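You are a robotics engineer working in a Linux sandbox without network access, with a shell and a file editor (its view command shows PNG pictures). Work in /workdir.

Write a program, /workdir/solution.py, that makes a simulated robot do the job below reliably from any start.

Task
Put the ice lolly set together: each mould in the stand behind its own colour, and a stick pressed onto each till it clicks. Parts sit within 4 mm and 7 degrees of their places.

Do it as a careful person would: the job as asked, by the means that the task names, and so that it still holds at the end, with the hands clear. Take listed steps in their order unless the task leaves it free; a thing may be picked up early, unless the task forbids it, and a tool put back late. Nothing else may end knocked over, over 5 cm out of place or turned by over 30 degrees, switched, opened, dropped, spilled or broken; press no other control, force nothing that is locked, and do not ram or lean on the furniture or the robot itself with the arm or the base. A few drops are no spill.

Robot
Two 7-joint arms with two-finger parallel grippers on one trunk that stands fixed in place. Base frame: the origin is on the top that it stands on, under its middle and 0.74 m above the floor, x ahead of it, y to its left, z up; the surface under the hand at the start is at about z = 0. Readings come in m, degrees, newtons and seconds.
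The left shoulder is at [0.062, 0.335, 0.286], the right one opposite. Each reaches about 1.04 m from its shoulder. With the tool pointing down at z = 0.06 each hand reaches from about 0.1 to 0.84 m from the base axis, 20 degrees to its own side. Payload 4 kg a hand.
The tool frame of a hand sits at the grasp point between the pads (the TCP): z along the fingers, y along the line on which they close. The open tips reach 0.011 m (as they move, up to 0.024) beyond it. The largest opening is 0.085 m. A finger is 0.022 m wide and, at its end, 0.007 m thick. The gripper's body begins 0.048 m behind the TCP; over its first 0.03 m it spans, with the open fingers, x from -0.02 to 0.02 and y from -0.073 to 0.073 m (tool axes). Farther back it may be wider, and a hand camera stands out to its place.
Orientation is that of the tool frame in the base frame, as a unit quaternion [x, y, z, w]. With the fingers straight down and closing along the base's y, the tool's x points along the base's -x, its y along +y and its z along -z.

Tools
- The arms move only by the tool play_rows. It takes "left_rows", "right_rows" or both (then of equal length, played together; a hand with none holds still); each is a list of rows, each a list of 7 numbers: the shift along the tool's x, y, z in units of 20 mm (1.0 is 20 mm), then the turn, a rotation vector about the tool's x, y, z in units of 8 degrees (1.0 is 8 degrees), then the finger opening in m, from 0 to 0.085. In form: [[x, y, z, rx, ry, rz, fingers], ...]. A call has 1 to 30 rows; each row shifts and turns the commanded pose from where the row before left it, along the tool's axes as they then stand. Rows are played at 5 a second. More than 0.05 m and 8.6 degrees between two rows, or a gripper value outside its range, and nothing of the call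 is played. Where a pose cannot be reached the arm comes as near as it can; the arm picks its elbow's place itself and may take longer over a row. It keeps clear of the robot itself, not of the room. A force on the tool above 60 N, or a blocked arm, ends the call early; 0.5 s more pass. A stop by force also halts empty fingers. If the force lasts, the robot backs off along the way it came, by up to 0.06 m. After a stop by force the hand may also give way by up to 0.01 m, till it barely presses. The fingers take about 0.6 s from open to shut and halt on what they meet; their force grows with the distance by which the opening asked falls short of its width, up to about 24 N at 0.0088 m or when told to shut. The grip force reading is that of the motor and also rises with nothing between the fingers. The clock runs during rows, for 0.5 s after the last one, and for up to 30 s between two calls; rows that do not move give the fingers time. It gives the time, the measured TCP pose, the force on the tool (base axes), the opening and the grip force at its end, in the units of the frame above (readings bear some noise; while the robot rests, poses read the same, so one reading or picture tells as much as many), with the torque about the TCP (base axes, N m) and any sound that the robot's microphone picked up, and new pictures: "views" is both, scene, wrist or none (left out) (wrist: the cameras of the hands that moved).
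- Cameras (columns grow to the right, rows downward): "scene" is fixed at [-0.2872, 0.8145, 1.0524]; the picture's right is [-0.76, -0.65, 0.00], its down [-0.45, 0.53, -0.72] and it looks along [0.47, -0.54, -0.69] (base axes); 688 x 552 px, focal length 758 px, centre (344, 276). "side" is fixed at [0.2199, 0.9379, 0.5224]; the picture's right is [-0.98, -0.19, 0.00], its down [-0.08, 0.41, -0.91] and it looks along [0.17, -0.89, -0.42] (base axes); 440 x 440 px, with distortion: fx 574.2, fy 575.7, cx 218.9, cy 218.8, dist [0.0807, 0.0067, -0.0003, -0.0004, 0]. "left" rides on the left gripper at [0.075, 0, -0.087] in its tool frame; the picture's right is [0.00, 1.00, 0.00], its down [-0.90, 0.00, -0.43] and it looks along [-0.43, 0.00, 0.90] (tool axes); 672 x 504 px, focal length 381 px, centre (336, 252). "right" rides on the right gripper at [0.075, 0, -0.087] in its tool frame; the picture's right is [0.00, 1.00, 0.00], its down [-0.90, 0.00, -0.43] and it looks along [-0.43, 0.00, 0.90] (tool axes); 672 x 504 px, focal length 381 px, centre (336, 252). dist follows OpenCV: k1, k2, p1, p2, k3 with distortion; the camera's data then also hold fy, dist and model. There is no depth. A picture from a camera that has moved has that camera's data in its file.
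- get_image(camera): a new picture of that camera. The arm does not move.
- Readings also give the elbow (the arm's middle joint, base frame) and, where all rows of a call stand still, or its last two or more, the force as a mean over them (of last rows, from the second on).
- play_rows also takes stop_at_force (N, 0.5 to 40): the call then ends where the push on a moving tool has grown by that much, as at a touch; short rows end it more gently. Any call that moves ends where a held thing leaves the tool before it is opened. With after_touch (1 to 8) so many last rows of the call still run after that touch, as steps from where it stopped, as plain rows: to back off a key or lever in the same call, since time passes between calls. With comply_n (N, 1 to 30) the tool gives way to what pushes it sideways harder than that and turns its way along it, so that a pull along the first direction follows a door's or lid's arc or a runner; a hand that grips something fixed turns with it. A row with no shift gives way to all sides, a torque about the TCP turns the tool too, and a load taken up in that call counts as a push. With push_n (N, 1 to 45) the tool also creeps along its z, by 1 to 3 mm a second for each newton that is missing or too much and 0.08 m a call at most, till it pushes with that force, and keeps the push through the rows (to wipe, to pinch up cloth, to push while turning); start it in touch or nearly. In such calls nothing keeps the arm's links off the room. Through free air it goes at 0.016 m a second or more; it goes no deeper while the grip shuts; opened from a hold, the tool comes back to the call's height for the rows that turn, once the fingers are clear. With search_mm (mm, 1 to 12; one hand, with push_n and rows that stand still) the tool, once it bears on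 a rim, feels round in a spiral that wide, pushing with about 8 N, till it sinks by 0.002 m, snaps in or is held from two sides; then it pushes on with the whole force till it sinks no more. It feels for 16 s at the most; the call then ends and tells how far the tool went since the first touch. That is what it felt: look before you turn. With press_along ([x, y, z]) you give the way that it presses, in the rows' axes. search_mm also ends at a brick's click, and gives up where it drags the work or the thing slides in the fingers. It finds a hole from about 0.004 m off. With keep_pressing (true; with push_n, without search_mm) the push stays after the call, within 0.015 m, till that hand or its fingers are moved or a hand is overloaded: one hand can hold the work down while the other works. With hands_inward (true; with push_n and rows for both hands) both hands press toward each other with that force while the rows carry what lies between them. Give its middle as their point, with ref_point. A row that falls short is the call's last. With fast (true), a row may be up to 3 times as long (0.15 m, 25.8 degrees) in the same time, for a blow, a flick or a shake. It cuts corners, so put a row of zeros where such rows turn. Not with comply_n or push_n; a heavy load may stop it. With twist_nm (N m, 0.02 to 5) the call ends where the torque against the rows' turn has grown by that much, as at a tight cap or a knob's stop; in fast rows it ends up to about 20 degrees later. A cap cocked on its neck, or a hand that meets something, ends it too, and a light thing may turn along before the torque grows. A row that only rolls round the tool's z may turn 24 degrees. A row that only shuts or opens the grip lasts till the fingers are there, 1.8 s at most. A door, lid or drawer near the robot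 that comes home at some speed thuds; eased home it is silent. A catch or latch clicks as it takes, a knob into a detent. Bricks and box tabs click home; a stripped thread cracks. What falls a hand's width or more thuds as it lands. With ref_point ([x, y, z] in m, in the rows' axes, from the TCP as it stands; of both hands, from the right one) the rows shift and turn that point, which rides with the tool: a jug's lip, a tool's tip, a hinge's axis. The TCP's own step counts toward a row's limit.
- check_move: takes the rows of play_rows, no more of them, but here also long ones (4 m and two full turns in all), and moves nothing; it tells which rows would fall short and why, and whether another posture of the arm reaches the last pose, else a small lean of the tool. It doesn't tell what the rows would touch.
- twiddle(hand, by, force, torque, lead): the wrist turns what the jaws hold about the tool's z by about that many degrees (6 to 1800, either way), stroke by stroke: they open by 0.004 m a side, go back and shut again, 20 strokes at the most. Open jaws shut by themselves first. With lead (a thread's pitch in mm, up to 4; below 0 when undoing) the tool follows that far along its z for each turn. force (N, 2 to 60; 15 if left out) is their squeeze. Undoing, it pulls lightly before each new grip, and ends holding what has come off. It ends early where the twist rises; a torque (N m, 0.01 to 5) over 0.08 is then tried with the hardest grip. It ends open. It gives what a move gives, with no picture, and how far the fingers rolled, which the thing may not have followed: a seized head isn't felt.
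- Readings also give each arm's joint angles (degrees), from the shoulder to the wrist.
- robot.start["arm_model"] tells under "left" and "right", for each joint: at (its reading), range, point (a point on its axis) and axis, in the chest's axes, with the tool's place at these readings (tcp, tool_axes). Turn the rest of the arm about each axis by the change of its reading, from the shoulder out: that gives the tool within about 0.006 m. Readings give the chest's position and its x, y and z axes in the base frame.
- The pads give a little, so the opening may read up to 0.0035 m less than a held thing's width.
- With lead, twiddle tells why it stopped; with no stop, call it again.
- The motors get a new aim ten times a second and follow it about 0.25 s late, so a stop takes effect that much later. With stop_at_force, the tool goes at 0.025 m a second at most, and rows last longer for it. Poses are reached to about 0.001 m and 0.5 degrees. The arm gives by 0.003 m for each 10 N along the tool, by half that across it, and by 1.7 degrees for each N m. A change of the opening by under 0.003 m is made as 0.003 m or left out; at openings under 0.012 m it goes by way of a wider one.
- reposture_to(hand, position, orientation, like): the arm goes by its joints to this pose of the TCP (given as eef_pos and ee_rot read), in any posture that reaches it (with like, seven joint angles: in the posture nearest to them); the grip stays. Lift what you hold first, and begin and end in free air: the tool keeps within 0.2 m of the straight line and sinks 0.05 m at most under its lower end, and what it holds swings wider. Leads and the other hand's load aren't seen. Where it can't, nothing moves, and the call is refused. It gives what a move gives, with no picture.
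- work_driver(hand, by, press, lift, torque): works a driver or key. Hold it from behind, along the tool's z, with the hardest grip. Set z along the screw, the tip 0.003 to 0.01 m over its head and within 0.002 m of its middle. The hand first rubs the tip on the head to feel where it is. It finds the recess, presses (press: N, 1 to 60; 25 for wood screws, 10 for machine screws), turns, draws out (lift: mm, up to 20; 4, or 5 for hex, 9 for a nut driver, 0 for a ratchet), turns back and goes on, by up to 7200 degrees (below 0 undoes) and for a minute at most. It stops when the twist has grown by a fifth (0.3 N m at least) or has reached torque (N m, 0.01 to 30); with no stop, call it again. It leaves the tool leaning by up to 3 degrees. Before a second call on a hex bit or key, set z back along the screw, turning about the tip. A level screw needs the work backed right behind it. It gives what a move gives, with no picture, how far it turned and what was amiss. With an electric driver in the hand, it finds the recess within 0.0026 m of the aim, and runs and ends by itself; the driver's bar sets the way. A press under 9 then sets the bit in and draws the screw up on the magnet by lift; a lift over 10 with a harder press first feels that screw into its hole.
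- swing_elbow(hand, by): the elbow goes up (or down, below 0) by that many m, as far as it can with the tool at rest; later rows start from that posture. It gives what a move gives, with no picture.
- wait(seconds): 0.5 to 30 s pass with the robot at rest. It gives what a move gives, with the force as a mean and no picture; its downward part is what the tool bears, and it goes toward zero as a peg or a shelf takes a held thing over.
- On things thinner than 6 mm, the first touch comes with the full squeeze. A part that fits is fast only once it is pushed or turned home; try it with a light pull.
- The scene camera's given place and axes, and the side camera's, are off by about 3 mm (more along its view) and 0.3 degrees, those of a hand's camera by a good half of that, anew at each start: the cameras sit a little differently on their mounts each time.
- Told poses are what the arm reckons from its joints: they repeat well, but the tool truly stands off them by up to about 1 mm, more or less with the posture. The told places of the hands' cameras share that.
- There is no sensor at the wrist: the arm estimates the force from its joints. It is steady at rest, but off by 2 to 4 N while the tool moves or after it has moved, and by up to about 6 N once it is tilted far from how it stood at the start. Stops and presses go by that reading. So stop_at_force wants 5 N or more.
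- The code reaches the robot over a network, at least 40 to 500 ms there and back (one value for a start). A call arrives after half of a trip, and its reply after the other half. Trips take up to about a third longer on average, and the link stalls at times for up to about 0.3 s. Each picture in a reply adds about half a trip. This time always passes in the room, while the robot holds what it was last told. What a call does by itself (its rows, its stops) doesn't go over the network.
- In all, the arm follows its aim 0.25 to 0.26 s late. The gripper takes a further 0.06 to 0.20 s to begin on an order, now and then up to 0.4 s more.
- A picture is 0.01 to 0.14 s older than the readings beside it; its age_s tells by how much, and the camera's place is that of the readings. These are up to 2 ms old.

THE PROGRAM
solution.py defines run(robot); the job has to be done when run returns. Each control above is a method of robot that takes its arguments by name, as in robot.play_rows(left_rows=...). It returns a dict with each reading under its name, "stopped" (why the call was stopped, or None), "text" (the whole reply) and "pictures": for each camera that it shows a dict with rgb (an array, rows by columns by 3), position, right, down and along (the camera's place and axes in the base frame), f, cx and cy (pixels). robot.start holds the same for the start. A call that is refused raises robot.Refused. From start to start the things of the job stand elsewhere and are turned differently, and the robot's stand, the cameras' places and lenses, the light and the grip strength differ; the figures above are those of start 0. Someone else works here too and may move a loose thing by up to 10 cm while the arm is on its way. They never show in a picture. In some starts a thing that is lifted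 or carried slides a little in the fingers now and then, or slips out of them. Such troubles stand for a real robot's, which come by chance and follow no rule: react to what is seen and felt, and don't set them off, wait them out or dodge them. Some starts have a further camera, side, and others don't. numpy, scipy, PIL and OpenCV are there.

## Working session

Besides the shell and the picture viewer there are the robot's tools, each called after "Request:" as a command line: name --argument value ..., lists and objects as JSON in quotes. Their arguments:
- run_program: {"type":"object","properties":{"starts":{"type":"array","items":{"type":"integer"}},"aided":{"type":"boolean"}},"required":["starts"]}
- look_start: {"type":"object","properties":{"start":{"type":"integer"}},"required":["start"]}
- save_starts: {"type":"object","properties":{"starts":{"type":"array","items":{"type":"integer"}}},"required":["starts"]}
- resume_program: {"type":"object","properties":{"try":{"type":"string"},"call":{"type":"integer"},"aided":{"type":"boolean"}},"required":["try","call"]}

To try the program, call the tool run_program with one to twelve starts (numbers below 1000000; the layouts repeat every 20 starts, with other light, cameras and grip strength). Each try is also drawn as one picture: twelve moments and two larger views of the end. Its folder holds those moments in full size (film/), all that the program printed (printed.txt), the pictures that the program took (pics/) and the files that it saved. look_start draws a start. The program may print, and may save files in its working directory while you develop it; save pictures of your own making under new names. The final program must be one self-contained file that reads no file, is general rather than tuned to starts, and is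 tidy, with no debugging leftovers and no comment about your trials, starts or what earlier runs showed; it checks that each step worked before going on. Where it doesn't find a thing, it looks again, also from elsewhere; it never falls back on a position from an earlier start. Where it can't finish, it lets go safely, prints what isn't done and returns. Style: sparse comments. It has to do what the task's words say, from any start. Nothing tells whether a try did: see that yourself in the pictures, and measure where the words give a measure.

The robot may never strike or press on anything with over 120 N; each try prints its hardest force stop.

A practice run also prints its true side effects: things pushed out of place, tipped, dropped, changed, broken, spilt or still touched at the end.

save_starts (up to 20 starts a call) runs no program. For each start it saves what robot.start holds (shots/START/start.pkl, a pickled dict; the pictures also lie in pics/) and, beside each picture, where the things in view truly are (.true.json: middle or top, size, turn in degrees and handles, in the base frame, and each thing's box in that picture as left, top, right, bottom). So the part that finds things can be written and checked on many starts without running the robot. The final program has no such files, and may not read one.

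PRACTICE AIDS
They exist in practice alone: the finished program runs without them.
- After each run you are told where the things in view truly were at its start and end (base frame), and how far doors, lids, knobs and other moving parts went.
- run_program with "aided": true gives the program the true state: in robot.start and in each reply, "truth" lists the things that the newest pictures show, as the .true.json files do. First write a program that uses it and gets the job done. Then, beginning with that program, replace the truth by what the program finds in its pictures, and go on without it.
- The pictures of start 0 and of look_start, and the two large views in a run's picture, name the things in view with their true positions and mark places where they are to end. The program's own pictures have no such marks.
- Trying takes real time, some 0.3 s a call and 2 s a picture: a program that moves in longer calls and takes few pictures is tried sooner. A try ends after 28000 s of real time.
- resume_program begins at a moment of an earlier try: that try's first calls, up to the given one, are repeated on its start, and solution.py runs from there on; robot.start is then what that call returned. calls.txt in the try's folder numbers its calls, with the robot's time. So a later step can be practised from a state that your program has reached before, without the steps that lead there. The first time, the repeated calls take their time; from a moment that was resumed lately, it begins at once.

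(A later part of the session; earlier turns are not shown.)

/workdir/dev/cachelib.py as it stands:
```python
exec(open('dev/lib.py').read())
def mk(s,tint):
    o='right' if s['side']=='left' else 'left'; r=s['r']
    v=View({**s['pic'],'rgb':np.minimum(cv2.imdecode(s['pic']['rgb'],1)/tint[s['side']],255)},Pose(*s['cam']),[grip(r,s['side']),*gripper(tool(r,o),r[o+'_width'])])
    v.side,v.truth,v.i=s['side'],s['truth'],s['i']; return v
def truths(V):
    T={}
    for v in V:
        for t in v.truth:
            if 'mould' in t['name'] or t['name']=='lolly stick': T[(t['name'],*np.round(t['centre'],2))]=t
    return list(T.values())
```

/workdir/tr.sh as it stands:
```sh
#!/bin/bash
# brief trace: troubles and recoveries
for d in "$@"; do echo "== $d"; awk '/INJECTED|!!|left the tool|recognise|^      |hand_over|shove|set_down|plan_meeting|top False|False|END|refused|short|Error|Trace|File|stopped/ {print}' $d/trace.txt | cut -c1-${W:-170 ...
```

```bash
cd /workdir && ./tr.sh runs/020_start141 | head -60
```

```text
== runs/020_start141
  [9] recognise 9.6s views 4 spots 3 order None [0.37, 0.37, 0.58, 0.58, 0.0, 0.01, 0.02, 0.5, 0.1, 0.01, 0.5, 0.5, 0.1, 0.47, 0.06, 0.0, 0.13, 0.16, 0.06, 0.07, 0.04, 0.
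      white (0.3364,-0.0469,0.0964) yaw 97 tilt 19 err [0.4 0.1 0.4] tilt 19 parts 7
  [15] recognise 17.0s views 7 spots 2 order rygp [0.37, 0.5, 0.58, 0.6, 0.0, 0.0, 0.01, 0.47, 0.12, 0.01, 0.48, 0.47, 0.12, 0.1, 0.0, 0.14, 0.14, 0.07, 0.05, 0.07, 0.08,
      white (0.3359,-0.0472,0.0962) yaw 97 tilt 20 err [-0.1 -0.2  0.2] tilt 19 parts 7
  [35] recognise 28.4s views 15 spots 2 order rygp [0.39, 0.51, 0.59, 0.62, 0.01, 0.01, 0.01, 0.49, 0.45, 0.48, 0.02, 0.12, 0.14, 0.12, 0.0, 0.16, 0.17, 0.06, 0.08, 0.0, 
      white (0.3361,-0.0471,0.0964) yaw -83 tilt 19 err [ 0.1 -0.1  0.4] tilt 19 parts 7
   [48] play_rows stopped in row 5 (right hand): it sank and bears again, or is held fro {'heard': 'snap'}
  [109] recognise 2.5s views 4 spots 0 order rygp [0.4, 0.49, 0.58, 0.59, 0.0, 0.01, 0.04, 0.53, 0.52, 0.48, 0.52, 0.0, 0.53] parts 8
   [122] play_rows stopped in row 5 (right hand): it sank and bears again, or is held fro {'heard': 'snap'}
  [134] recognise 2.4s views 4 spots 0 order rygp [0.4, 0.55, 0.64, 0.64, 0.02, 0.03, 0.08, 0.0, 0.53, 0.49, 0.5, 0.49] parts 8
END [] 761.6 cpu 67
```

Request:
resume_program --try "runs/018_start142" --call 153 --aided true

```text
start 142: the program ran to its end; ended at 3815 s after 747 calls; force stops 0; side effects: none; picture: runs/021_start142/film.png
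truly, at the start (base frame, m): lolly stand middle [0.305, 0.083, 0.031], turned 17.0 degrees; red lolly mould middle [0.345, 0.36, 0.052], turned -90.0 degrees; yellow lolly mould middle [0.253, 0.243, 0.052], turned -24.0 degrees; green lolly mould middle [0.23, 0.35, 0.052], turned -90.0 degrees; purple lolly mould middle [0.35, 0.26, 0.052], turned -90.0 degrees; lolly stick middle [0.22, -0.21, 0.063], turned 0.0 degrees; lolly stick middle [0.267, -0.21, 0.063], turned 0.0 degrees; lolly stick middle [0.313, -0.21, 0.063], turned 0.0 degrees; lolly stick middle [0.36, -0.21, 0.063], turned 0.0 degrees; lolly set leaflet middle [0.538, 0.25, 0.133], turned -90.0 degrees; stick rest middle [0.29, -0.21, 0.039], turned -90.0 degrees; teal prep board middle [0.29, 0.05, 0.004], turned -90.0 degrees
truly, at the end (base frame, m): lolly stand middle [0.298, 0.08, 0.031], turned 17.0 degrees; red lolly mould middle [0.379, -0.111, 0.038], turned 93.0 degrees; yellow lolly mould middle [0.272, 0.072, 0.057], turned 17.0 degrees; green lolly mould middle [0.324, 0.089, 0.057], turned -163.0 degrees; purple lolly mould middle [0.376, 0.104, 0.057], turned -163.0 degrees; lolly stick middle [0.22, -0.21, 0.063], turned 0.0 degrees; lolly stick middle [0.272, 0.074, 0.133], turned 13.0 degrees; lolly stick middle [0.381, -0.141, 0.056], turned -85.0 degrees; lolly stick middle [0.36, -0.211, 0.063], turned 0.0 degrees; lolly set leaflet middle [0.556, 0.253, 0.133], turned -93.0 degrees; stick rest middle [0.29, -0.21, 0.039], turned -90.0 degrees
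Looking again: a thing is not where it was.
Looking again: a thing is not where it was.
Looking again: a part slipped out of the fingers.
Looking again: the held part is not seen in the fingers.
Looking again: the held part is not seen in the fingers.
Looking again: a part slipped out of the fingers.
Looking again: the fingers missed the part.
Looking again: a thing is not where it was.
Looking again: a thing is not where it was.
Looking again: a thing is not where it was.
Looking again: a thing is not where it was.
Looking again: a thing is not where it was.
Looking again: a thing is not where it was.
Looking again: the part had to be put down.
Looking again: a thing is not where it was.
Looking again: a thing is not where it was.
Looking again: a thing is not where it was.
Looking again: a thing is not where it was.
Looking again: a thing is not where it was.
Looking again: a thing is not where it was.
Not done: the red mould is not in the stand; no stick is pressed onto the red mould; no stick is pressed onto the yellow mould; no stick is pressed onto the green mould; no stick is pressed onto the purple mould.
```

```bash
cd /workdir && cut -c1-200 runs/021_start142/trace.txt | head -120
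```

```text
  [10] recognise 4.5s views 4 spots 1 order rygp [0.35, 0.35, 0.6, 0.6, 0.49, 0.02, 0.0, 0.53, 0.39, 0.1, 0.03, 0.06, 0.38, 0.56, 0.56, 0.0, 0.48, 0.48] parts 8
  [18] recognise 7.9s views 7 spots 1 order rygp [0.33, 0.43, 0.5, 0.52, 0.48, 0.02, 0.0, 0.53, 0.4, 0.1, 0.05, 0.03, 0.46, 0.47, 0.46] parts 8
  [18] plan_pick 0.5s white True
421s [18] pick white right w 0.012 cost 0.3 top True lean 30 open 0.023
  [22] refresh 0.0s white [0.25] err [-6.9 -3.3  0.8] tilt 0 dyaw -0.5
  [25] pick 0.2s w 0.0118 [ 21  27 -35 127 -37  16  91]
451s [25] place white right
  [27] measure_load 0.1s [-9.3  0.8 31.8] [0.43, 0.51] err [0.2 3.1 8.7] tilt 0 dyaw 0.4
  !! [27] refresh Trouble('a thing is not where it was')
   INJECTED DROP
   [31] play_rows the held thing left the tool {}
  !! [31] go Trouble('a part slipped out of the fingers')
  [36] recognise 7.6s views 3 spots 2 order rygp [0.0, 0.38, 0.48, 0.55, 0.57, 0.45, 0.03, 0.0, 0.5, 0.03, 0.14, 0.02, 0.06, 0.39, 0.57, 0.55, 0.41, 0.5, 0.5, 0.5, 0.0, 0.35, 0.4, 0.47, 0.46]
      white (0.4753,0.2362,0.0169) yaw 120 tilt 91 err [ 203.3  162.2 -116.1] tilt 3 dyaw -74.1 parts 8
  [44] recognise 10.1s views 6 spots 2 order rygp [0.38, 0.49, 0.51, 0.52, 0.47, 0.02, 0.0, 0.5, 0.04, 0.11, 0.04, 0.02, 0.41, 0.48, 0.48, 0.48, 0.46, 0.36, 0.33]
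      white (0.4750,0.2368,0.0165) yaw 119 tilt 90 err [ 203.   162.8 -116.5] tilt 3 dyaw -74.8 parts 8
  [50] recognise 11.9s views 9 spots 2 order rygp [0.39, 0.49, 0.5, 0.52, 0.47, 0.02, 0.0, 0.5, 0.04, 0.1, 0.04, 0.02, 0.41, 0.48, 0.48, 0.48, 0.45, 0.51, 0.51]
      white (0.4710,0.2377,0.0228) yaw -149 tilt 90 err [ 199.   163.7 -110.2] tilt 3 dyaw 17.4 parts 8
  [50] plan_pick 0.6s red True
533s [50] pick red right w 0.043 cost 0.7 top True lean 0 open 0.065
  !! [52] refresh Trouble('a thing is not where it was')
  [63] recognise 7.8s views 4 spots 3 order rygp [0.09, 0.38, 0.47, 0.6, 0.63, 0.51, 0.01, 0.0, 0.51, 0.02, 0.1, 0.03, 0.06, 0.1, 0.18, 0.54, 0.56, 0.54, 0.33, 0.45, 0.51, 0.51, 0.51]
      red (0.3924,-0.3958,0.0157) yaw -14 tilt 88 err [2.4 0.2 1.7] tilt 85
      white (0.4725,0.2376,0.0249) yaw -149 tilt 90 err [ 200.5  163.6 -108.1] tilt 3 dyaw 16.5 parts 8
  [69] recognise 10.6s views 7 spots 3 order rygp [0.38, 0.47, 0.58, 0.6, 0.51, 0.01, 0.0, 0.48, 0.02, 0.09, 0.03, 0.06, 0.0, 0.47, 0.47, 0.47, 0.54, 0.34, 0.46, 0.51, 0.51, 0.51]
      red (0.3904,-0.3962,0.0138) yaw -15 tilt 87 err [ 0.4 -0.2 -0.2] tilt 85
      white (0.4730,0.2375,0.0257) yaw -150 tilt 90 err [ 201.   163.5 -107.3] tilt 3 dyaw 16.4 parts 8
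  [77] recognise 14.1s views 10 spots 3 order rygp [0.4, 0.48, 0.57, 0.59, 0.51, 0.01, 0.0, 0.48, 0.02, 0.09, 0.02, 0.04, 0.0, 0.47, 0.47, 0.47, 0.54, 0.56, 0.59, 0.5, 0.51, 0.51]
      red (0.3904,-0.3962,0.0138) yaw -15 tilt 87 err [ 0.4 -0.2 -0.2] tilt 85
      white (0.4798,0.2378,0.0374) yaw -150 tilt 90 err [207.8 163.8 -95.6] tilt 3 dyaw 15.9 parts 8
  [84] recognise 20.0s views 13 spots 3 order rygp [0.39, 0.48, 0.5, 0.51, 0.5, 0.01, 0.0, 0.48, 0.03, 0.1, 0.05, 0.02, 0.0, 0.47, 0.47, 0.47, 0.6, 0.53, 0.54, 0.48, 0.48, 0.48]
      red (0.3904,-0.3962,0.0138) yaw -15 tilt 87 err [ 0.4 -0.2 -0.2] tilt 85
      white (0.4810,0.2379,0.0397) yaw -150 tilt 90 err [209.  163.9 -93.3] tilt 3 dyaw 16.4 parts 8
  [84] plan_pick 0.7s red True
670s [84] pick red right w 0.039 cost 2.6 top False lean 12 open 0.061
  [86] refresh 0.0s red [0.37] err [ 0.4 -0.5 -0.2] tilt 85
  [89] pick 0.2s w 0.04 [-13  38  -7 118  12  36 -14]
  [89] plan_meeting 0.5s (0.3500,0.1200,0.2000) yaw -90 tilt 152
702s [89] hand_over right
   INJECTED DROP
   [92] play_rows the held thing left the tool {}
  !! [92] go Trouble('a part slipped out of the fingers')
  [101] recognise 8.9s views 4 spots 3 order rygp [0.37, 0.47, 0.63, 0.67, 0.52, 0.02, 0.0, 0.56, 0.02, 0.11, 0.03, 0.06, 0.15, 0.0, 0.53, 0.53, 0.6, 0.49, 0.49, 0.53, 0.53, 0.53]
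      red (0.3917,-0.4080,0.0176) yaw 103 tilt 81 err [ 3.7 -1.   3.6] tilt 85
      white (0.4814,0.2369,0.0417) yaw -150 tilt 90 err [209.4 162.9 -91.3] tilt 3 dyaw 16.4 parts 8
  [107] recognise 11.3s views 7 spots 3 order rygp [0.37, 0.47, 0.61, 0.63, 0.52, 0.02, 0.0, 0.53, 0.02, 0.11, 0.03, 0.06, 0.0, 0.4, 0.52, 0.52, 0.6, 0.45, 0.46, 0.53, 0.53, 0.53]
      red (0.3882,-0.4074,0.0141) yaw -28 tilt 87 err [ 0.2 -0.4  0.1] tilt 85
      white (0.4819,0.2368,0.0426) yaw -150 tilt 91 err [209.9 162.8 -90.4] tilt 3 dyaw 16.2 parts 8
  [113] recognise 13.6s views 10 spots 3 order rygp [0.39, 0.47, 0.61, 0.63, 0.52, 0.02, 0.0, 0.53, 0.02, 0.1, 0.02, 0.05, 0.0, 0.52, 0.52, 0.52, 0.58, 0.58, 0.58, 0.53, 0.53, 0.53]
      red (0.3882,-0.4074,0.0141) yaw -28 tilt 87 err [ 0.2 -0.4  0.1] tilt 85
      white (0.4815,0.2376,0.0404) yaw -150 tilt 90 err [209.5 163.6 -92.6] tilt 3 dyaw 16.0 parts 8
  [120] recognise 19.0s views 13 spots 3 order rygp [0.39, 0.49, 0.52, 0.54, 0.51, 0.01, 0.0, 0.52, 0.03, 0.11, 0.04, 0.02, 0.0, 0.52, 0.52, 0.52, 0.57, 0.57, 0.57, 0.48, 0.48, 0.48]
      red (0.3882,-0.4074,0.0141) yaw -28 tilt 87 err [ 0.2 -0.4  0.1] tilt 85
      white (0.4811,0.2377,0.0400) yaw -150 tilt 90 err [209.1 163.7 -93. ] tilt 3 dyaw 16.3 parts 8
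  [120] plan_pick 0.5s red True
817s [120] pick red right w 0.039 cost 2.3 top False lean 12 open 0.061
  [123] refresh 0.0s red [0.36] err [ 0.4 -0.1  0.1] tilt 85
  [126] pick 0.2s w 0.0396 [-32  41 -23 118  17  36 -30]
  [126] plan_meeting 0.5s (0.3500,0.1200,0.2000) yaw -90 tilt 152
853s [126] hand_over right
  !! [130] measure_load Trouble('the held part is not seen in the fingers')
  [141] recognise 6.6s views 4 spots 2 order rygp [0.21, 0.31, 0.38, 0.46, 0.64, 0.68, 0.52, 0.03, 0.01, 0.55, 0.02, 0.12, 0.0, 0.04, 0.53, 0.37, 0.42, 0.53, 0.53, 0.53]
      white (0.4799,0.2366,0.0396) yaw -149 tilt 91 err [ 125.9   72.6 -187.4] tilt 46 parts 7
  [148] recognise 8.2s views 7 spots 2 order rygp [0.37, 0.45, 0.63, 0.67, 0.52, 0.03, 0.01, 0.55, 0.02, 0.1, 0.0, 0.03, 0.55, 0.5, 0.5, 0.53, 0.53, 0.53]
      white (0.4801,0.2371,0.0390) yaw -150 tilt 91 err [208.1 163.1 -94. ] tilt 3 dyaw 15.7 parts 7
  [159] recognise 13.0s views 10 spots 2 order rygp [0.36, 0.45, 0.57, 0.58, 0.51, 0.03, 0.01, 0.55, 0.03, 0.11, 0.03, 0.01, 0.54, 0.53, 0.53, 0.45, 0.45, 0.45]
      white (0.4805,0.2375,0.0400) yaw -150 tilt 90 err [208.5 163.5 -93. ] tilt 3 dyaw 16.3 parts 7
  [159] plan_meeting 0.5s (0.3500,0.1200,0.2000) yaw -90 tilt 152
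970s [159] hand_over right
  !! [162] measure_load Trouble('the held part is not seen in the fingers')
   INJECTED DROP
   [172] play_rows the held thing left the tool {}
  !! [172] go Trouble('a part slipped out of the fingers')
  [176] recognise 9.4s views 4 spots 3 order rygp [0.23, 0.31, 0.39, 0.48, 0.66, 0.7, 0.51, 0.03, 0.01, 0.55, 0.02, 0.12, 0.02, 0.02, 0.0, 0.0, 0.07, 0.13, 0.43, 0.43, 0.58, 0.35, 0.37, 0.53, 0.53, 0.
      red (0.3735,-0.3190,0.0924) yaw -69 tilt 141 err [ 6.5 70.  78.4] tilt 85
      white (0.4797,0.2372,0.0398) yaw -150 tilt 91 err [207.7 163.2 -93.2] tilt 3 dyaw 16.4 parts 8
  [185] recognise 15.8s views 7 spots 3 order rygp [0.39, 0.48, 0.42, 0.48, 0.49, 0.01, 0.0, 0.43, 0.02, 0.12, 0.02, 0.02, 0.0, 0.02, 0.36, 0.39, 0.36, 0.39, 0.07, 0.13, 0.59, 0.34, 0.41, 0.53, 0.53, 
      red (0.3667,-0.3891,0.0137) yaw 2 tilt 87 err [-0.3 -0.1 -0.3] tilt 85
      white (0.4800,0.2371,0.0404) yaw -150 tilt 91 err [208.  163.1 -92.6] tilt 3 dyaw 16.2 parts 8
  [194] recognise 13.2s views 10 spots 3 order rygp [0.39, 0.48, 0.47, 0.5, 0.49, 0.01, 0.01, 0.43, 0.02, 0.12, 0.02, 0.02, 0.0, 0.41, 0.38, 0.41, 0.58, 0.4, 0.42, 0.53, 0.54, 0.53]
      red (0.3668,-0.3890,0.0137) yaw 2 tilt 86 err [-0.2 -0.  -0.3] tilt 85
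      white (0.4810,0.2372,0.0422) yaw -150 tilt 91 err [209.  163.2 -90.8] tilt 3 dyaw 16.2 parts 8
  [201] recognise 16.4s views 13 spots 3 order rygp [0.37, 0.45, 0.47, 0.5, 0.49, 0.01, 0.01, 0.43, 0.02, 0.11, 0.01, 0.02, 0.0, 0.41, 0.38, 0.41, 0.58, 0.58, 0.58, 0.53, 0.53, 0.53]
      red (0.3668,-0.3890,0.0137) yaw 2 tilt 86 err [-0.2 -0.  -0.3] tilt 85
      white (0.4827,0.2375,0.0436) yaw -150 tilt 90 err [210.7 163.5 -89.4] tilt 3 dyaw 15.8 parts 8
  [212] recognise 19.4s views 16 spots 3 order rygp [0.37, 0.46, 0.45, 0.48, 0.49, 0.01, 0.01, 0.43, 0.03, 0.11, 0.03, 0.01, 0.0, 0.41, 0.38, 0.41, 0.55, 0.54, 0.54, 0.44, 0.44, 0.44]
      red (0.3668,-0.3890,0.0137) yaw 2 tilt 86 err [-0.2 -0.  -0.3] tilt 85
      white (0.4816,0.2378,0.0418) yaw -150 tilt 90 err [209.6 163.8 -91.2] tilt 3 dyaw 16.3 parts 8
  [212] plan_pick 0.3s red True
1202s [212] pick red right w 0.039 cost 2.6 top False lean 13 open 0.061
  [214] refresh 0.0s red [0.37] err [-0.  -0.4 -0.3] tilt 85
  [217] pick 0.1s w 0.04 [ -9  36  -7 125  22  32 -10]
  [217] plan_meeting 0.4s (0.3500,0.1200,0.2000) yaw -90 tilt 152
1233s [217] hand_over right
   INJECTED DROP
   [219] play_rows the held thing left the tool {}
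  !! [219] go Trouble('a part slipped out of the fingers')
  [229] recognise 10.1s views 4 spots 3 order rygp [0.38, 0.47, 0.6, 0.63, 0.47, 0.01, 0.0, 0.49, 0.02, 0.09, 0.04, 0.04, 0.14, 0.0, 0.36, 0.34, 0.03, 0.03, 0.29, 0.29, 0.57, 0.46, 0.46, 0.48, 0.48, 0
      red (0.3587,0.2767,0.0378) yaw 97 tilt 67 err [ 3.7 -0.3 14.8] tilt 86
      white (0.4823,0.2379,0.0418) yaw -150 tilt 90 err [119.3  -5.1  16.8] tilt 85 parts 8
  [235] recognise 11.2s views 7 spots 3 order rygp [0.38, 0.47, 0.6, 0.63, 0.47, 0.01, 0.0, 0.49, 0.02, 0.07, 0.0, 0.01, 0.12, 0.35, 0.45, 0.45, 0.61, 0.42, 0.43, 0.48, 0.48, 0.48]
      red (0.3568,0.2731,0.0259) yaw -80 tilt 84 err [ 1.8 -3.9  2.9] tilt 86
      white (0.4822,0.2383,0.0407) yaw -150 tilt 89 err [119.2  -4.7  15.7] tilt 85 parts 8
  [244] recognise 14.0s views 10 spots 3 order rygp [0.39, 0.47, 0.59, 0.62, 0.47, 0.01, 0.0, 0.49, 0.02, 0.07, 0.0, 0.0, 0.1, 0.47, 0.47, 0.47, 0.59, 0.51, 0.55, 0.48, 0.48, 0.48]
      red (0.3559,0.2758,0.0241) yaw -79 tilt 86 err [ 0.9 -1.2  1.1] tilt 86
      white (0.4816,0.2382,0.0405) yaw -150 tilt 90 err [118.6  -4.8  15.5] tilt 85 parts 8
  [255] recognise 18.7s views 13 spots 3 order rygp [0.38, 0.47, 0.5, 0.49, 0.44, 0.01, 0.0, 0.49, 0.03, 0.09, 0.03, 0.0, 0.1, 0.45, 0.45, 0.44, 0.58, 0.49, 0.5, 0.44, 0.44, 0.44]
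      red (0.3559,0.2759,0.0241) yaw -79 tilt 86 err [ 0.9 -1.1  1.1] tilt 86
      white (0.4812,0.2381,0.0403) yaw -150 tilt 90 err [118.2  -4.9  15.3] tilt 85 parts 8
  [255] plan_pick 0.4s red True
1384s [255] pick red left w 0.039 cost 2.6 top False lean 11 open 0.061
  [258] refresh 0.0s red [0.35] err [-0.1  1.1  1.1] tilt 86
  [261] pick 0.2s w 0.0396 [-10  38 -35 128  50  39  12]
  [261] plan_meeting 0.4s (0.3500,-0.0800,0.2000) yaw 90 tilt 152
1420s [261] hand_over left
  [263] measure_load 0.1s [21.  -0.1 12.1] [0.29, 0.33] err [ 0.3 -0.   1.6] tilt 47
  [265] refresh 0.0s red [0.24] err [ 1.3  9.8 -5.8] tilt 47
  !! [270] close_on Trouble('the fingers missed the part')
  [280] recognise 5.9s views 4 spots 2 order rygp [0.4, 0.49, 0.67, 0.7, 0.48, 0.03, 0.0, 0.57, 0.02, 0.12, 0.06, 0.08, 0.51, 0.51, 0.51, 0.43, 0.43, 0.4]
      white (0.4595,0.2109,0.0374) yaw -165 tilt 154 err [187.5 136.9 -95.6] tilt 3 dyaw 1.9 parts 7
```

View /workdir/runs/021_start142/film.png

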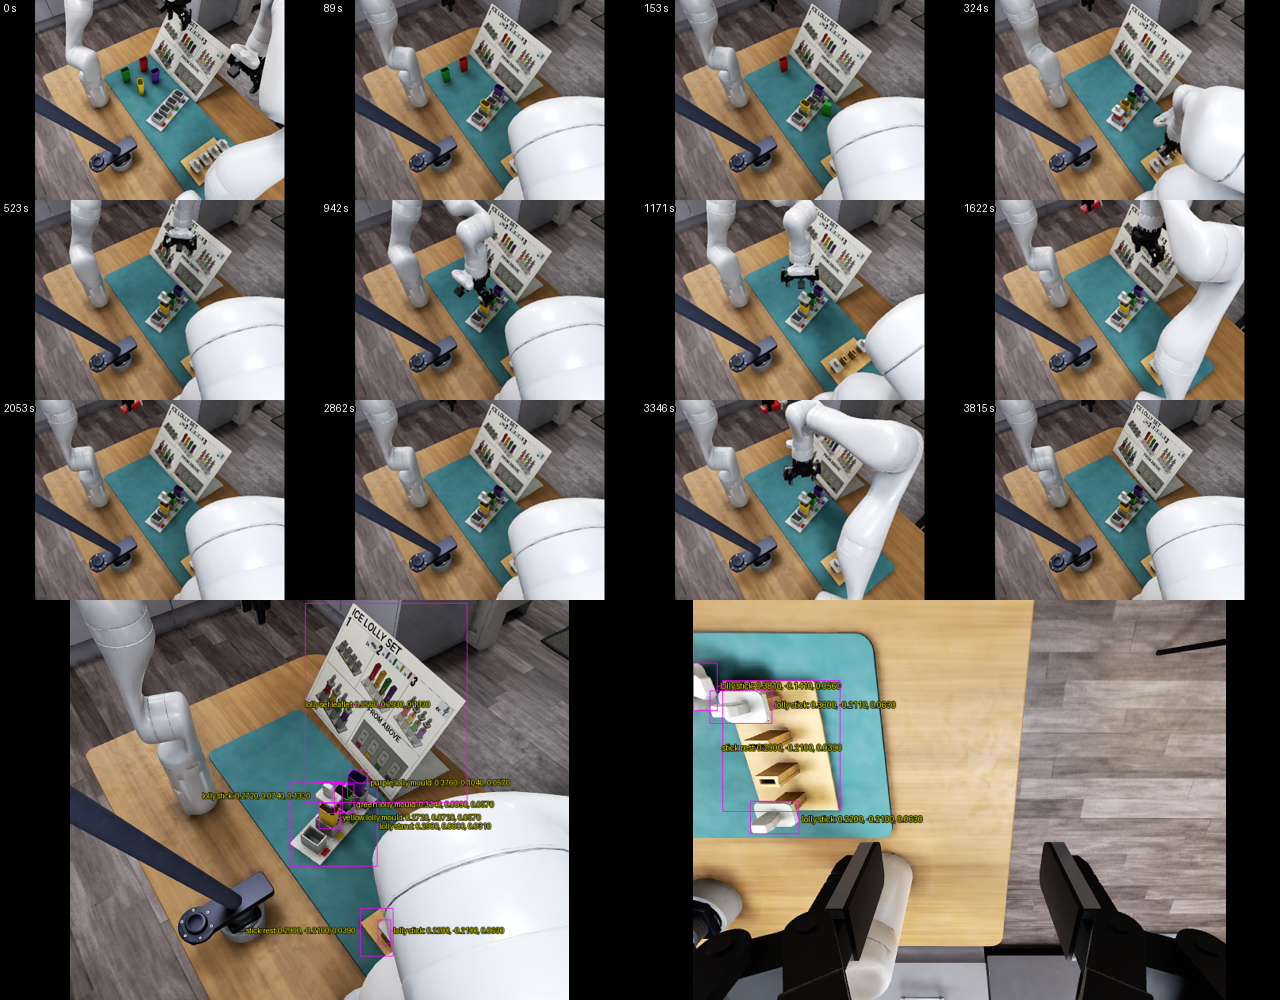

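```bash
cd /workdir && cat dev/pics.py dev/calls.py dev/eval.py dev/mkcache.py; python dev/calls.py runs/021_start142 18 32
```

```text
# pics.py RUN i j k ... : montage of logged pictures, cropped round the picture's middle
import sys,pickle,cv2,numpy as np
st,L=pickle.load(open(sys.argv[1]+'/log.pkl','rb'))
idx=[i for i,(n,k,r) in enumerate(L,1) if n=='get_image']
ims=[]
for a in map(int,sys.argv[2:]):
    i=max(j for j in idx if j<=a); p=list(L[i-1][2]['pictures'].values())[0]
    im=cv2.imdecode(p['rgb'],1)[...,::-1].copy(); cv2.putText(im,str(i),(5,25),0,.9,(255,0,255),2); ims.append(im)
while len(ims)%2: ims.append(ims[0]*0)
cv2.imwrite('m0.png',np.vstack([np.hstack(ims[k:k+2]) for k in range(0,len(ims),2)]))
import pickle,sys,numpy as np
st,L=pickle.load(open(sys.argv[1]+'/log.pkl','rb'))
a,b=int(sys.argv[2]),int(sys.argv[3])
for i,(n,kw,r) in enumerate(L[a-1:b],a):
    if not isinstance(r,dict): print(i,n,r[:200]); continue
    if 'clock' not in r: print(i,n,kw); continue
    s='left' if 'left_rows' in kw or kw.get('hand')=='left' else 'right'
    print(i,n,s,len(kw.get(s+'_rows',[])),{k:v for k,v in kw.items() if k not in('left_rows','right_rows','views','press_along')},r['clock'],r[s+'_eef_pos'],np.round(r[s+'_joint angles']).astype(int),r[s+'_elbow'],r[s+'_force'],r[s+'_width'],(r['stopped'] or '')[:50])
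    if len(sys.argv)>4: print('    ',[l[:400] for l in r['text'].split('\n') if not l.startswith(('left_','right_','chest','clock'))])
# offline check of the cached surveys
exec(open('dev/cachelib.py').read())
for f in sys.argv[1:]:
    st,S=pickle.load(open(f,'rb'))
    class R: start=st
    j=Job(R); tint={'left':np.ones(3),'right':np.ones(3)}
    for sizes,shots in S:
        if '147' in f and shots[0]['i']>230: break
        V=[mk(s,tint) for s in shots[:10]]
        if j.order:
            T=truths(V[:4])
            for t in things(T):
                if t.shape is MOULD and t.pose.pos[2]>0.055 and not j.seated(t.colour): j.parts=[p for p in j.parts if p.colour!=t.colour]+[t]
        for k in [k for k in sizes if k<=10]:
            T=truths(V[:k]); t0=time.process_time(); spots=j.recognise(V[:k]); out=[]
            for t in T:
                if t['centre'][2]>0.14 or t['centre'][2]<-0.1: continue
                col=t['name'].split()[0].replace('lolly','white')
                p=min([p for p in j.parts if p.colour==col],key=lambda p:norm(p.pose.pos-t['centre']),default=None)
                e=norm(p.pose.pos-t['centre'])*1e3 if p else 999
                if e>5 or abs(p.pose.tilt-t['tilt'])>8: out.append(f"{col} t{t['tilt']} {t['centre']}: "+(f"{e:.1f}mm t{p.pose.tilt:.0f} s{trust(p,V[:k],j.things(p)):.2f}" if e<30 else 'MISSED'+(' (spot)' if any(norm(s-t['centre'])<0.06 for s in spots) else '')))
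                elif t['tilt']>4: out.append(f"ok{trust(p,V[:k],j.things(p)):.2f}")
            for p in j.parts:
                if min(norm(p.pose.pos-t['centre']) for t in T)>0.03: out.append(f'FALSE {p.colour} {p.pose.pos} {trust(p,V[:k],j.things(p)):.2f}')
            if out: print(f[15:18],f'[{V[k-1].i}] {k}v {time.process_time()-t0:.0f}s',' | '.join(out),flush=True)
        for side in tint:
            v=[v for v in V if v.side==side]
            if v and j.stand: tint[side]=np.clip(tint[side]*v[-1].tint(j.stand,j.things(j.stand)),.88,1.12)
# cache/RUN.pkl: the surveys of a harness run: list of (list of recognise sizes, list of shots)
exec(open('dev/lib.py').read())
import re
for d in sys.argv[1:]:
    calls=[(int(a),int(b)) for a,b in re.findall(r'\[(\d+)\] recognise \S+ views (\d+)',open(d+'/trace.txt').read())]
    st,L=pickle.load(open(d+'/log.pkl','rb')); last=st; M={}; S={}
    for i,(n,kw,r) in enumerate(L,1):
        if not isinstance(r,dict): continue
        if 'clock' in r: last=r
        if n=='get_image':
            s=kw['camera']; c=r['pictures'][s]; o='right' if s=='left' else 'left'
            if s not in M: M[s]=calib({**c,'rgb':cv2.imdecode(c['rgb'],1)})
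            cam_=tool(last,s)@M[s]
            S[i]=dict(i=i,side=s,pic=c,cam=(cam_.pos,cam_.rot),truth=r.get('truth',[]),r={k:v for k,v in last.items() if k.endswith(('_eef_pos','_ee_rot','_width'))})
    out=[]
    for n,k in calls:
        ids=[i for i in S if i<=n][-k:]
        if out and out[-1][1][0]['i']==ids[0]: out[-1]=(out[-1][0]+[k],[S[i] for i in ids])
        else: out.append(([k],[S[i] for i in ids]))
    pickle.dump(({k:v for k,v in st.items() if k not in('pictures','text')},out),open('cache/'+os.path.basename(d)+'.pkl','wb'))
18 get_image {'camera': 'left'}
19 play_rows left 20 {} 433.9 [0.3394, 0.461, 0.3499] [ 76 -25  72 101  24  88  -6] [0.0271, 0.501, 0.6691] [0.2, -0.6, 0.4] 0.0851 
20 reposture_to left 0 {'hand': 'left', 'position': [0.34, 0.46, 0.35], 'like': [-25, 0, 0, 100, 0, 80, 25], 'orientation': [1.0, -6.123233995736766e-17, 0.0, 0.0]} 439.1 [0.3397, 0.4603, 0.3497] [-14  -1  10  99   0  81  25] [0.054, 0.334, 0.7069] [-0.5, -1.2, 1.6] 0.0851 
21 play_rows right 28 {} 445.9 [0.235, 0.0259, 0.1828] [ 15  18 -34 125 -35  30  91] [0.1839, -0.303, 0.687] [1.9, -0.2, 1.5] 0.0233 
22 get_image {'camera': 'right'}
23 play_rows right 2 {} 447.1 [0.2301, 0.03, 0.1743] [ 17  19 -34 126 -36  26  90] [0.1879, -0.2971, 0.6849] [1.0, 0.2, 1.5] 0.0233 
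24 play_rows right 12 {'stop_at_force': 8} 450.1 [0.2212, 0.0512, 0.1337] [ 21  27 -36 128 -37  16  91] [0.2381, -0.2697, 0.6619] [-0.4, -1.5, 0.3] 0.0233 
25 play_rows right 1 {} 451.3 [0.2213, 0.0509, 0.1336] [ 21  27 -35 127 -37  16  91] [0.237, -0.269, 0.663] [0.9, -1.2, -0.2] 0.0118 
26 play_rows right 12 {} 454.3 [0.2278, 0.0523, 0.2898] [ 20   7 -30 112 -29  49  75] [0.1072, -0.3191, 0.7038] [-0.4, -1.1, -2.2] 0.0118 
27 get_image {'camera': 'right'}
28 play_rows right 24 {} 460.1 [0.3395, -0.4595, 0.3518] [-19  -1   6  99   0  81  25] [0.0518, -0.333, 0.7069] [-0.9, 0.0, -0.3] 0.0118 
29 play_rows left 10 {} 462.7 [0.3815, 0.2901, 0.3402] [ 1  2 -6 98  0 80 -7] [0.0749, 0.335, 0.7061] [-0.6, -0.5, 1.5] 0.0851 
30 get_image {'camera': 'left'}
31 play_rows right 12 {} 466.5 [0.3744, -0.28, 0.3524] [ -2   1 -11  97   0  82  -9] [0.0691, -0.3361, 0.7059] [1.0, -1.5, -0.6] 0.0 the held thing left the tool
32 play_rows left 12 {} 469.5 [0.3594, 0.0702, 0.3402] [ 25  13 -20  86   4  82 -45] [0.147, 0.2959, 0.696] [0.2, 0.2, -0.2] 0.0851 
```

```bash
cd /workdir && cat src/a_geom.py
```

```text
"""Puts an ice lolly set together: moulds into the stand by colour, then a stick pressed onto each."""
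import copy
import itertools
from collections import Counter
from contextlib import suppress
from functools import lru_cache

import cv2
import numpy as np
from scipy.spatial import ConvexHull
from scipy.spatial.transform import Rotation

UP = np.array([0.0, 0.0, 1.0])
DOWN = np.diag([-1.0, 1.0, -1.0])
COLOURS = ('red', 'yellow', 'green', 'purple')


# ---------------------------------------------------------------- geometry

def turn(axis, degrees):
    return Rotation.from_euler(axis, degrees, degrees=True).as_matrix()


def spin(vector):
    return Rotation.from_rotvec(vector).as_matrix()


def rotvec(matrix):
    return Rotation.from_matrix(matrix).as_rotvec()


def wrap(degrees, period=360.0):
    return (degrees + period / 2) % period - period / 2


def norm(v):
    return np.linalg.norm(v, axis=-1)


def unit(v):
    return v / np.maximum(norm(v), 1e-12)[..., None]


def ramp(value, low, high):
    return np.clip((value - low) / (high - low), 0, 1)


def grid(*axes):
    return np.stack(np.meshgrid(*axes, indexing='ij'), -1).reshape(-1, len(axes))


class Pose:
    def __init__(self, pos=(0, 0, 0), rot=np.eye(3)):
        self.pos, self.rot = np.array(pos, float), np.array(rot, float)

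    def __matmul__(self, other):
        return Pose(self.rot @ other.pos + self.pos, self.rot @ other.rot)

    def __call__(self, points):
        return np.asarray(points) @ self.rot.T + self.pos

    def local(self, points):
        return (np.asarray(points) - self.pos) @ self.rot

    def inv(self):
        return Pose(-self.pos @ self.rot, self.rot.T)

    def shifted(self, by):
        return Pose(self.pos + by, self.rot)

    def raised(self, by):
        return self.shifted(by * UP)

    @property
    def yaw(self):
        return np.degrees(np.arctan2(self.rot[1, 0] - self.rot[0, 1], self.rot[0, 0] + self.rot[1, 1]))

    @property
    def tilt(self):
        return np.degrees(np.arccos(np.clip(self.rot[2, 2], -1, 1)))


FLIPS = (Pose(), Pose(rot=turn('z', 180)))


def same_pose(first, second, metres, degrees):
    cosine = np.trace(first.rot.T @ second.rot) / 2 - 0.5
    return norm(first.pos - second.pos) < metres and cosine > np.cos(np.radians(degrees))


def alike(first, second, metres, degrees):
    """All things here look the same after half a turn."""
    return any(same_pose(first, second @ flip, metres, degrees) for flip in FLIPS)


def outline(dx, dy, z, radius=0.0, x=0.0, y=0.0):
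    """Corners of a level, rounded rectangle."""
    arc = np.radians([0, 30, 60, 90] if radius else [0])
    return [(x + sx * (dx / 2 - radius + radius * np.cos(a)), y + sy * (dy / 2 - radius + radius * np.sin(a)), z)
            for sx, sy in ((1, 1), (-1, 1), (-1, -1), (1, -1)) for a in (arc if sx * sy > 0 else arc[::-1])]


class Solid:
    """Convex hull of some corners."""

    def __init__(self, corners):
        corners = np.array(corners, float)
        self.hull = ConvexHull(corners)
        self.corners = corners[self.hull.vertices]
        planes = np.unique(self.hull.equations.round(6), axis=0)
        self.normals, self.offsets = planes[:, :3], planes[:, 3]
        self.centre = (corners.min(0) + corners.max(0)) / 2
        self.radius = norm(corners - self.centre).max()
        self.wire = np.vstack([np.linspace(a, b, 8) for a, b, _, _ in self.edges()])

    def distance(self, points):
        return (points @ self.normals.T + self.offsets).max(-1)

    def hides(self, eye, points, margin):
        """Whether the lines of sight pass through the solid, grown by the margin."""
        rays = points - eye
        hidden = np.zeros(len(points), bool)
        near = norm(np.cross(unit(rays), self.centre - eye)) < self.radius + 2 * abs(margin)
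        if near.any():
            outside = self.normals @ eye + self.offsets - margin
            slope = rays[near] @ self.normals.T
            reach = -outside / np.where(np.abs(slope) < 1e-12, 1e-12, slope)
            enter = np.where(slope <= -1e-12, reach, 0).max(1)
            hidden[near] = enter < np.where(slope > -1e-12, reach, 1).min(1).clip(max=1)
        return hidden

    def edges(self):
        hull = self.hull
        for i, corners in enumerate(hull.simplices):
            for k, j in enumerate(hull.neighbors[i]):
                first, second = hull.equations[i, :3], hull.equations[j, :3]
                if j > i and first @ second < 0.9999:
                    yield *hull.points[np.delete(corners, k)], first, second

    def skin(self, step):
        points = []
        for a, b, c in self.hull.points[self.hull.simplices]:
            n = int(max(norm(b - a), norm(c - a), norm(c - b)) / step * 1.5) + 1
            w = grid(np.arange(n + 1), np.arange(n + 1))
            points.append(a + w[w.sum(1) <= n] / n @ np.array([b - a, c - a]))
        points = np.vstack([self.corners, *points])
        kept = np.unique(np.floor(points / step), axis=0, return_index=True)[1]
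        return points[np.union1d(kept, np.arange(len(self.corners)))]

    def core(self, step):
        return self.centre + (self.skin(step) - self.centre) * np.maximum(1 - 0.003 / np.ptp(self.corners, axis=0), 0.5)


def block(dx, dy, z0, z1, radius=0.0, x=0.0, y=0.0):
    return Solid(outline(dx, dy, z0, radius, x, y) + outline(dx, dy, z1, radius, x, y))


class Shape:
    """Solids, with sample points on their edges, on level outlines drawn on them and inside them."""

    def __init__(self, solids, drawn=(), step=0.003, covered=()):
        self.solids = [*solids, *covered]
        self.corners = np.vstack([s.corners for s in self.solids])
        self.radius = norm(self.corners).max()
        edges = [(*edge, False) for solid in solids for edge in solid.edges()]
        for loop in map(np.array, drawn):
            edges += [(a, b, UP, UP, True) for a, b in zip(loop, np.roll(loop, -1, 0))]
        rows = []
        for a, b, first, second, is_drawn in edges:
            n = max(1, round(norm(b - a) / step))
            sharp = is_drawn or first @ second < 0.6
            rows += [(*(a + (b - a) * (i + 0.5) / n), *(b - a) / n, *first, *second, sharp) for i in range(n)]
        rows = np.array(rows)
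        self.points, self.spans, self.first, self.second = np.split(rows[:, :12], 4, axis=1)
        self.sharp = rows[:, 12] > 0
        self.skin = np.vstack([s.skin(2 * step) for s in self.solids])
        self.core = np.vstack([s.core(2 * step) for s in solids])

    def distance(self, points):
        return np.min([s.distance(points) for s in self.solids], axis=0)


# Parts have their origin in their middle, z up, x across their narrow side; furniture has it on its foot.
RIM = 0.044
MOULD = Shape([Solid(outline(0.028, 0.043, RIM, 0.006) + outline(0.0216, 0.0366, -0.041, 0.006)
                     + outline(0.019, 0.034, -0.044, 0.005))], [outline(0.024, 0.039, RIM, 0.004)])
CAP = 0.013
STICK = Shape([
    block(0.0346, 0.0496, CAP - 0.003, CAP, 0.007),
    Solid([(x * sx, y * sy, z) for x, y in ((0.0173, 0.022), (0.0145, 0.0248))
           for sx in (-1, 1) for sy in (-1, 1) for z in (CAP - 0.01, CAP - 0.003)]),
    Solid(outline(0.012, 0.018, CAP) + outline(0.012, 0.024, 0.04) + outline(0.012, 0.016, 0.049)),
    Solid(outline(0.004, 0.016, CAP - 0.003) + outline(0.004, 0.016, -0.041) + outline(0.004, 0.006, -0.049))])
SOCKETS = (np.arange(4) - 1.5) * 0.0544
PLATE, SOCKET_TOP, TAB_Y = 0.005, 0.046, -0.0345
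STAND = Shape([block(0.23, 0.09, 0, PLATE)] + [block(0.0345, 0.0495, PLATE, SOCKET_TOP, x=x) for x in SOCKETS],
              step=0.005)
TUBES = (np.arange(4) - 1.5) * 0.0467
REST = Shape([block(0.12, 0.19, 0, PLATE)], step=0.005, covered=[block(0.027, 0.015, PLATE, 0.063, y=y) for y in TUBES])
BOARD_TOP = 0.008
BOARD = Shape([block(0.3, 0.8, 0, BOARD_TOP, 0.02)], step=0.02)
TABLE = Shape([block(0.68, 1.18, -0.02, 0, x=0.04)], step=1)
POST = Shape([block(0.11, 0.11, 0, 0.5, 0.05)], step=0.03)
BALL = Shape([block(0.024, 0.024, -0.012, 0.012, 0.01)])
HOUSING = Shape([block(0.042, 0.036, -0.128, -0.08, x=0.087), block(0.042, 0.036, -0.125, -0.075, x=-0.06),
                 block(0.055, 0.095, -0.185, -0.145, x=0.06), block(0.094, 0.094, -0.35, -0.09, 0.046)], step=0.008)


def tip_reach(opening):
    return np.sqrt(0.0575 ** 2 - (opening / 2 - 0.0057) ** 2) - 0.0339


def pad_solids(opening, inner, outer):
    tip = tip_reach(opening)
    face = [(x, z) for x, z, _ in outline(0.022, 0.0368, 0, 0.0042, y=tip - 0.0184) if z > tip - 0.01]
    face += [(-0.011, tip - 0.0368), (0.011, tip - 0.0368)]
    return [Solid([(x, side * (opening / 2 + y), z) for x, z in face for y in (inner, outer)]) for side in (-1, 1)]


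@lru_cache(maxsize=None)
def gripper_shape(millimetres):
    opening = millimetres / 1000
    half, tip = opening / 2, tip_reach(opening)

    def both(depth, section):
        return [Solid([(x, side * y, z) for x in (-depth, depth) for y, z in section]) for side in (-1, 1)]

    def finger(*section):
        return [(half + dy, tip + dz) for dy, dz in section]

    backs = finger((0.007, -0.004), (0.0105, -0.006), (0.0145, -0.018), (0.015, -0.04), (0.002, -0.04))
    inner_links = finger((0.0015, -0.042), (0.007, -0.037), (0.014, -0.041)) + [(0.021, -0.08), (0.005, -0.08)]
    outer_links = (finger((0.01, -0.042), (0.029, -0.046), (0.032, -0.053))
                   + [(0.069 + 0.1 * half, -0.058 - 0.7 * half), (0.06, -0.09), (0.01, -0.09)])
    return Shape(pad_solids(opening, 0, 0.007) + both(0.0075, backs) + both(0.0185, inner_links)
                 + both(0.0135, outer_links) + [block(0.075, 0.075, -0.09, -0.063, 0.03)], step=0.004)


class Thing:
    def __init__(self, shape, pose, colour):
        self.shape, self.pose, self.colour = shape, pose, colour

    def at(self, pose):
        return Thing(self.shape, pose, self.colour)

    def distance(self, points):
        return self.shape.distance(self.pose.local(points))

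    def hides(self, eye, points, margin):
        eye, points = self.pose.local(eye), self.pose.local(points)
        return np.any([s.hides(eye, points, margin) for s in self.shape.solids], axis=0)

    @property
    def top(self):
        return self.pose(self.shape.corners)[:, 2].max()

    @property
    def foot(self):
        return self.pose(self.shape.corners)[:, 2].min()


def gap(movers, things, enough=0.03):
    """Least distance from the movers to the things, up to what is enough."""
    points, least = np.vstack([mover.pose(mover.shape.skin) for mover in movers]), enough
    for thing in things:
        corners = thing.pose(thing.shape.corners)
        near = points[((points > corners.min(0) - enough) & (points < corners.max(0) + enough)).all(1)]
        if len(near):
            least = min(least, thing.distance(near).min())
    return least
```

```bash
cd /workdir && python dev/pics.py runs/021_start142 22 27 30 84 && cat dev/cachelib.py dev/lib.py && ls -la cache
```

```text
exec(open('dev/lib.py').read())
def mk(s,tint):
    o='right' if s['side']=='left' else 'left'; r=s['r']
    v=View({**s['pic'],'rgb':np.minimum(cv2.imdecode(s['pic']['rgb'],1)/tint[s['side']],255)},Pose(*s['cam']),[grip(r,s['side']),*gripper(tool(r,o),r[o+'_width'])])
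    v.side,v.truth,v.i=s['side'],s['truth'],s['i']; return v
def truths(V):
    T={}
    for v in V:
        for t in v.truth:
            if 'mould' in t['name'] or t['name']=='lolly stick': T[(t['name'],*np.round(t['centre'],2))]=t
    return list(T.values())
import sys,glob,pickle,json,time,os; sys.path.insert(0,'.')
for f in sorted(glob.glob('src/[a-d]*.py')): exec(compile(open(f).read(),f,'exec'))
from dev.tools import cam,montage,rect3
np.set_printoptions(precision=4,suppress=True,linewidth=170)
def tool(r,side): return Pose(r[side+'_eef_pos'],Rotation.from_quat(r[side+'_ee_rot']).as_matrix())
def told(c): return Pose(c['position'],Rotation.from_matrix(np.column_stack([c['right'],c['down'],c['along']])).as_matrix())
def grip(r,side): return Thing(gripper_shape(round(r[side+'_width']*1000)),tool(r,side),'black')
def mkview(c,r,side,off=(0,0,0)):
    return View(c,told(c).shifted(tool(r,side).rot@np.array(off)),[grip(r,side)])
def things(T,all=False):
    out=[]
    for t in T:
        n=t['name']; c=np.array(t['centre']); R=turn('z',t['yaw'])
        if t['tilt']>3 and not all: continue
        if 'mould' in n: out.append(Thing(MOULD,Pose(c,R),n.split()[0]))
        elif n=='lolly stick': out.append(Thing(STICK,Pose(c,R),'white'))
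        elif 'stand' in n: out.append(Thing(STAND,Pose([*c[:2],0.008],R),'white'))
        elif 'rest' in n: out.append(Thing(REST,Pose([*c[:2],0.008],R),'light'))
    return out
def draw(v,ths,others=(),k=3,box=None,col=(255,0,255),riders=True):
    im=cv2.resize(v.rgb.astype(np.uint8),None,fx=k,fy=k,interpolation=cv2.INTER_CUBIC)
    for t in ths:
        s=t.shape; sight=t.pose.local(v.camera.pos)-s.points
        a,b=(sight*s.first).sum(1)>0,(sight*s.second).sum(1)>0
        i=np.flatnonzero((a!=b)|(a&b&s.sharp))
        if riders: i=i[v.sees(t.pose(s.points[i]),[o for o in [*others,*ths] if o is not t])]
        i=i[~t.hides(v.camera.pos,t.pose(s.points[i]),-0.0003)]
        i=i[v.covers(v.project(t.pose(s.points[i])),-5)]
        for p,q in zip(v.project(t.pose(s.points[i]-s.spans[i]*.3)),v.project(t.pose(s.points[i]+s.spans[i]*.3))):
            cv2.line(im,tuple(np.rint(((p+.5)*k-.5)*16).astype(int).tolist()),tuple(np.rint(((q+.5)*k-.5)*16).astype(int).tolist()),col,1,cv2.LINE_AA,4)
    if box: im=im[int(box[1]*k):int(box[3]*k),int(box[0]*k):int(box[2]*k)]
    return im
NOM=Pose((0.0751,0,-0.0878),Rotation.from_matrix([[0,-.9031,-.4295],[1,0,0],[0,-.4295,.9031]]).as_matrix())
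PADS=Shape(pad_solids(0.0853,0,0.0015)+pad_solids(0.0853,0.0015,0.0067),step=0.0015)
def calib(c):
    t=fit(Thing(PADS,Pose(),'black'),[View(c,NOM,[])],[],freedom(0.005,0)); return NOM.shifted(-t.pose.pos)
def load(f,mode='cam'):
    L=pickle.load(open(f,'rb')); M={}; out=[]
    for n,side,g,r in L:
        if side not in('left','right'): continue
        c=cam(g)
        if side not in M: M[side]=calib(c)
        tp=told(c)@NOM.inv() if mode=='cam' else tool(r,side)
        v=View(c,tp@M[side],[Thing(gripper_shape(round(r[side+'_width']*1000)),tp,'black')])
        v.tool,v.name,v.side,v.truth,v.r=tp,n,side,g['truth'],r
        out.append(v)
    return out

def readlog(d):
    st,L=pickle.load(open(d+'/log.pkl','rb'))
    for n,kw,r in L:
        if isinstance(r,dict) and r.get('pictures'):
            for p in r['pictures'].values(): p['rgb']=cv2.imdecode(p['rgb'],1)
    return st,L
def logviews(d,a=0,b=10**6):
    """views by call number, riders = own fingers and the other gripper"""
    st,L=readlog(d); last=st; M={}; out={}
    for i,(n,kw,r) in enumerate(L,1):
        if not isinstance(r,dict): continue
        if 'clock' in r: last=r
        if n=='get_image':
            s=kw['camera']; c=r['pictures'][s]; o='right' if s=='left' else 'left'
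            if s not in M: M[s]=calib(c)
            if a<=i<=b:
                v=View(c,tool(last,s)@M[s],[grip(last,s),*gripper(tool(last,o),last[o+'_width'])])
                v.tool,v.side,v.truth,v.r=tool(last,s),s,r.get('truth',[]),last; out[i]=v
    return out
class Replay:
    class Refused(Exception): pass
    def __init__(s,d,upto=10**6): s.start,s.L=readlog(d); s.i=0; s.upto=upto
    def __getattr__(s,name):
        def call(**kw):
            if s.i>=min(s.upto,len(s.L)): raise StopIteration
            n,k,r=s.L[s.i]; s.i+=1
            assert n==name,(s.i,n,name)
            if isinstance(r,str): raise s.Refused(r)
            return r
        return call
total 616652
drwxr-xr-x  2 agent agent      4096 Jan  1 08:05 .
drwxr-xr-x 12 agent agent      4096 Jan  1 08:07 ..
-rw-r--r--  1 agent agent  13959429 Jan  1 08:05 010_start102.pkl
-rw-r--r--  1 agent agent  21285709 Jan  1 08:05 010_start103.pkl
-rw-r--r--  1 agent agent  17805096 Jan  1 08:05 010_start105.pkl
-rw-r--r--  1 agent agent  12416601 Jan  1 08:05 010_start106.pkl
-rw-r--r--  1 agent agent  18701844 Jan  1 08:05 010_start107.pkl
-rw-r--r--  1 agent agent  11467883 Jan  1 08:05 010_start108.pkl
-rw-r--r--  1 agent agent  22406296 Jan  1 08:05 014_start109.pkl
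-rw-r--r--  1 agent agent  10525459 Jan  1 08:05 014_start110.pkl
-rw-r--r--  1 agent agent   8648911 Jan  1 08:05 014_start111.pkl
-rw-r--r--  1 agent agent  22624221 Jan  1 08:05 014_start112.pkl
-rw-r--r--  1 agent agent  33275500 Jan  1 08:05 014_start113.pkl
-rw-r--r--  1 agent agent   3716635 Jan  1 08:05 014_start114.pkl
-rw-r--r--  1 agent agent  40043147 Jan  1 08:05 014_start115.pkl
-rw-r--r--  1 agent agent  13590614 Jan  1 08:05 014_start116.pkl
-rw-r--r--  1 agent agent  16952440 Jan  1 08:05 017_start100.pkl
-rw-r--r--  1 agent agent   7309064 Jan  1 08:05 017_start101.pkl
-rw-r--r--  1 agent agent  16770160 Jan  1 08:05 017_start104.pkl
-rw-r--r--  1 agent agent   9347050 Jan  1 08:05 017_start117.pkl
-rw-r--r--  1 agent agent  11794463 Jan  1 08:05 017_start118.pkl
-rw-r--r--  1 agent agent   8795249 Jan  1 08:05 017_start119.pkl
-rw-r--r--  1 agent agent  14821041 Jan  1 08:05 017_start135.pkl
-rw-r--r--  1 agent agent  22571091 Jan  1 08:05 018_start140.pkl
-rw-r--r--  1 agent agent  19278563 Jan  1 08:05 018_start141.pkl
-rw-r--r--  1 agent agent  32524231 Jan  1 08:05 018_start142.pkl
-rw-r--r--  1 agent agent  12273701 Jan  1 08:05 018_start143.pkl
-rw-r--r--  1 agent agent   8565813 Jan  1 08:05 018_start144.pkl
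-rw-r--r--  1 agent agent   3772168 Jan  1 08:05 018_start145.pkl
-rw-r--r--  1 agent agent  19151787 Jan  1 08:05 018_start146.pkl
-rw-r--r--  1 agent agent 156935150 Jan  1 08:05 018_start147.pkl
-rw-r--r--  1 agent agent   4189077 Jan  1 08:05 018_start148.pkl
-rw-r--r--  1 agent agent  15859911 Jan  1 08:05 018_start149.pkl
```

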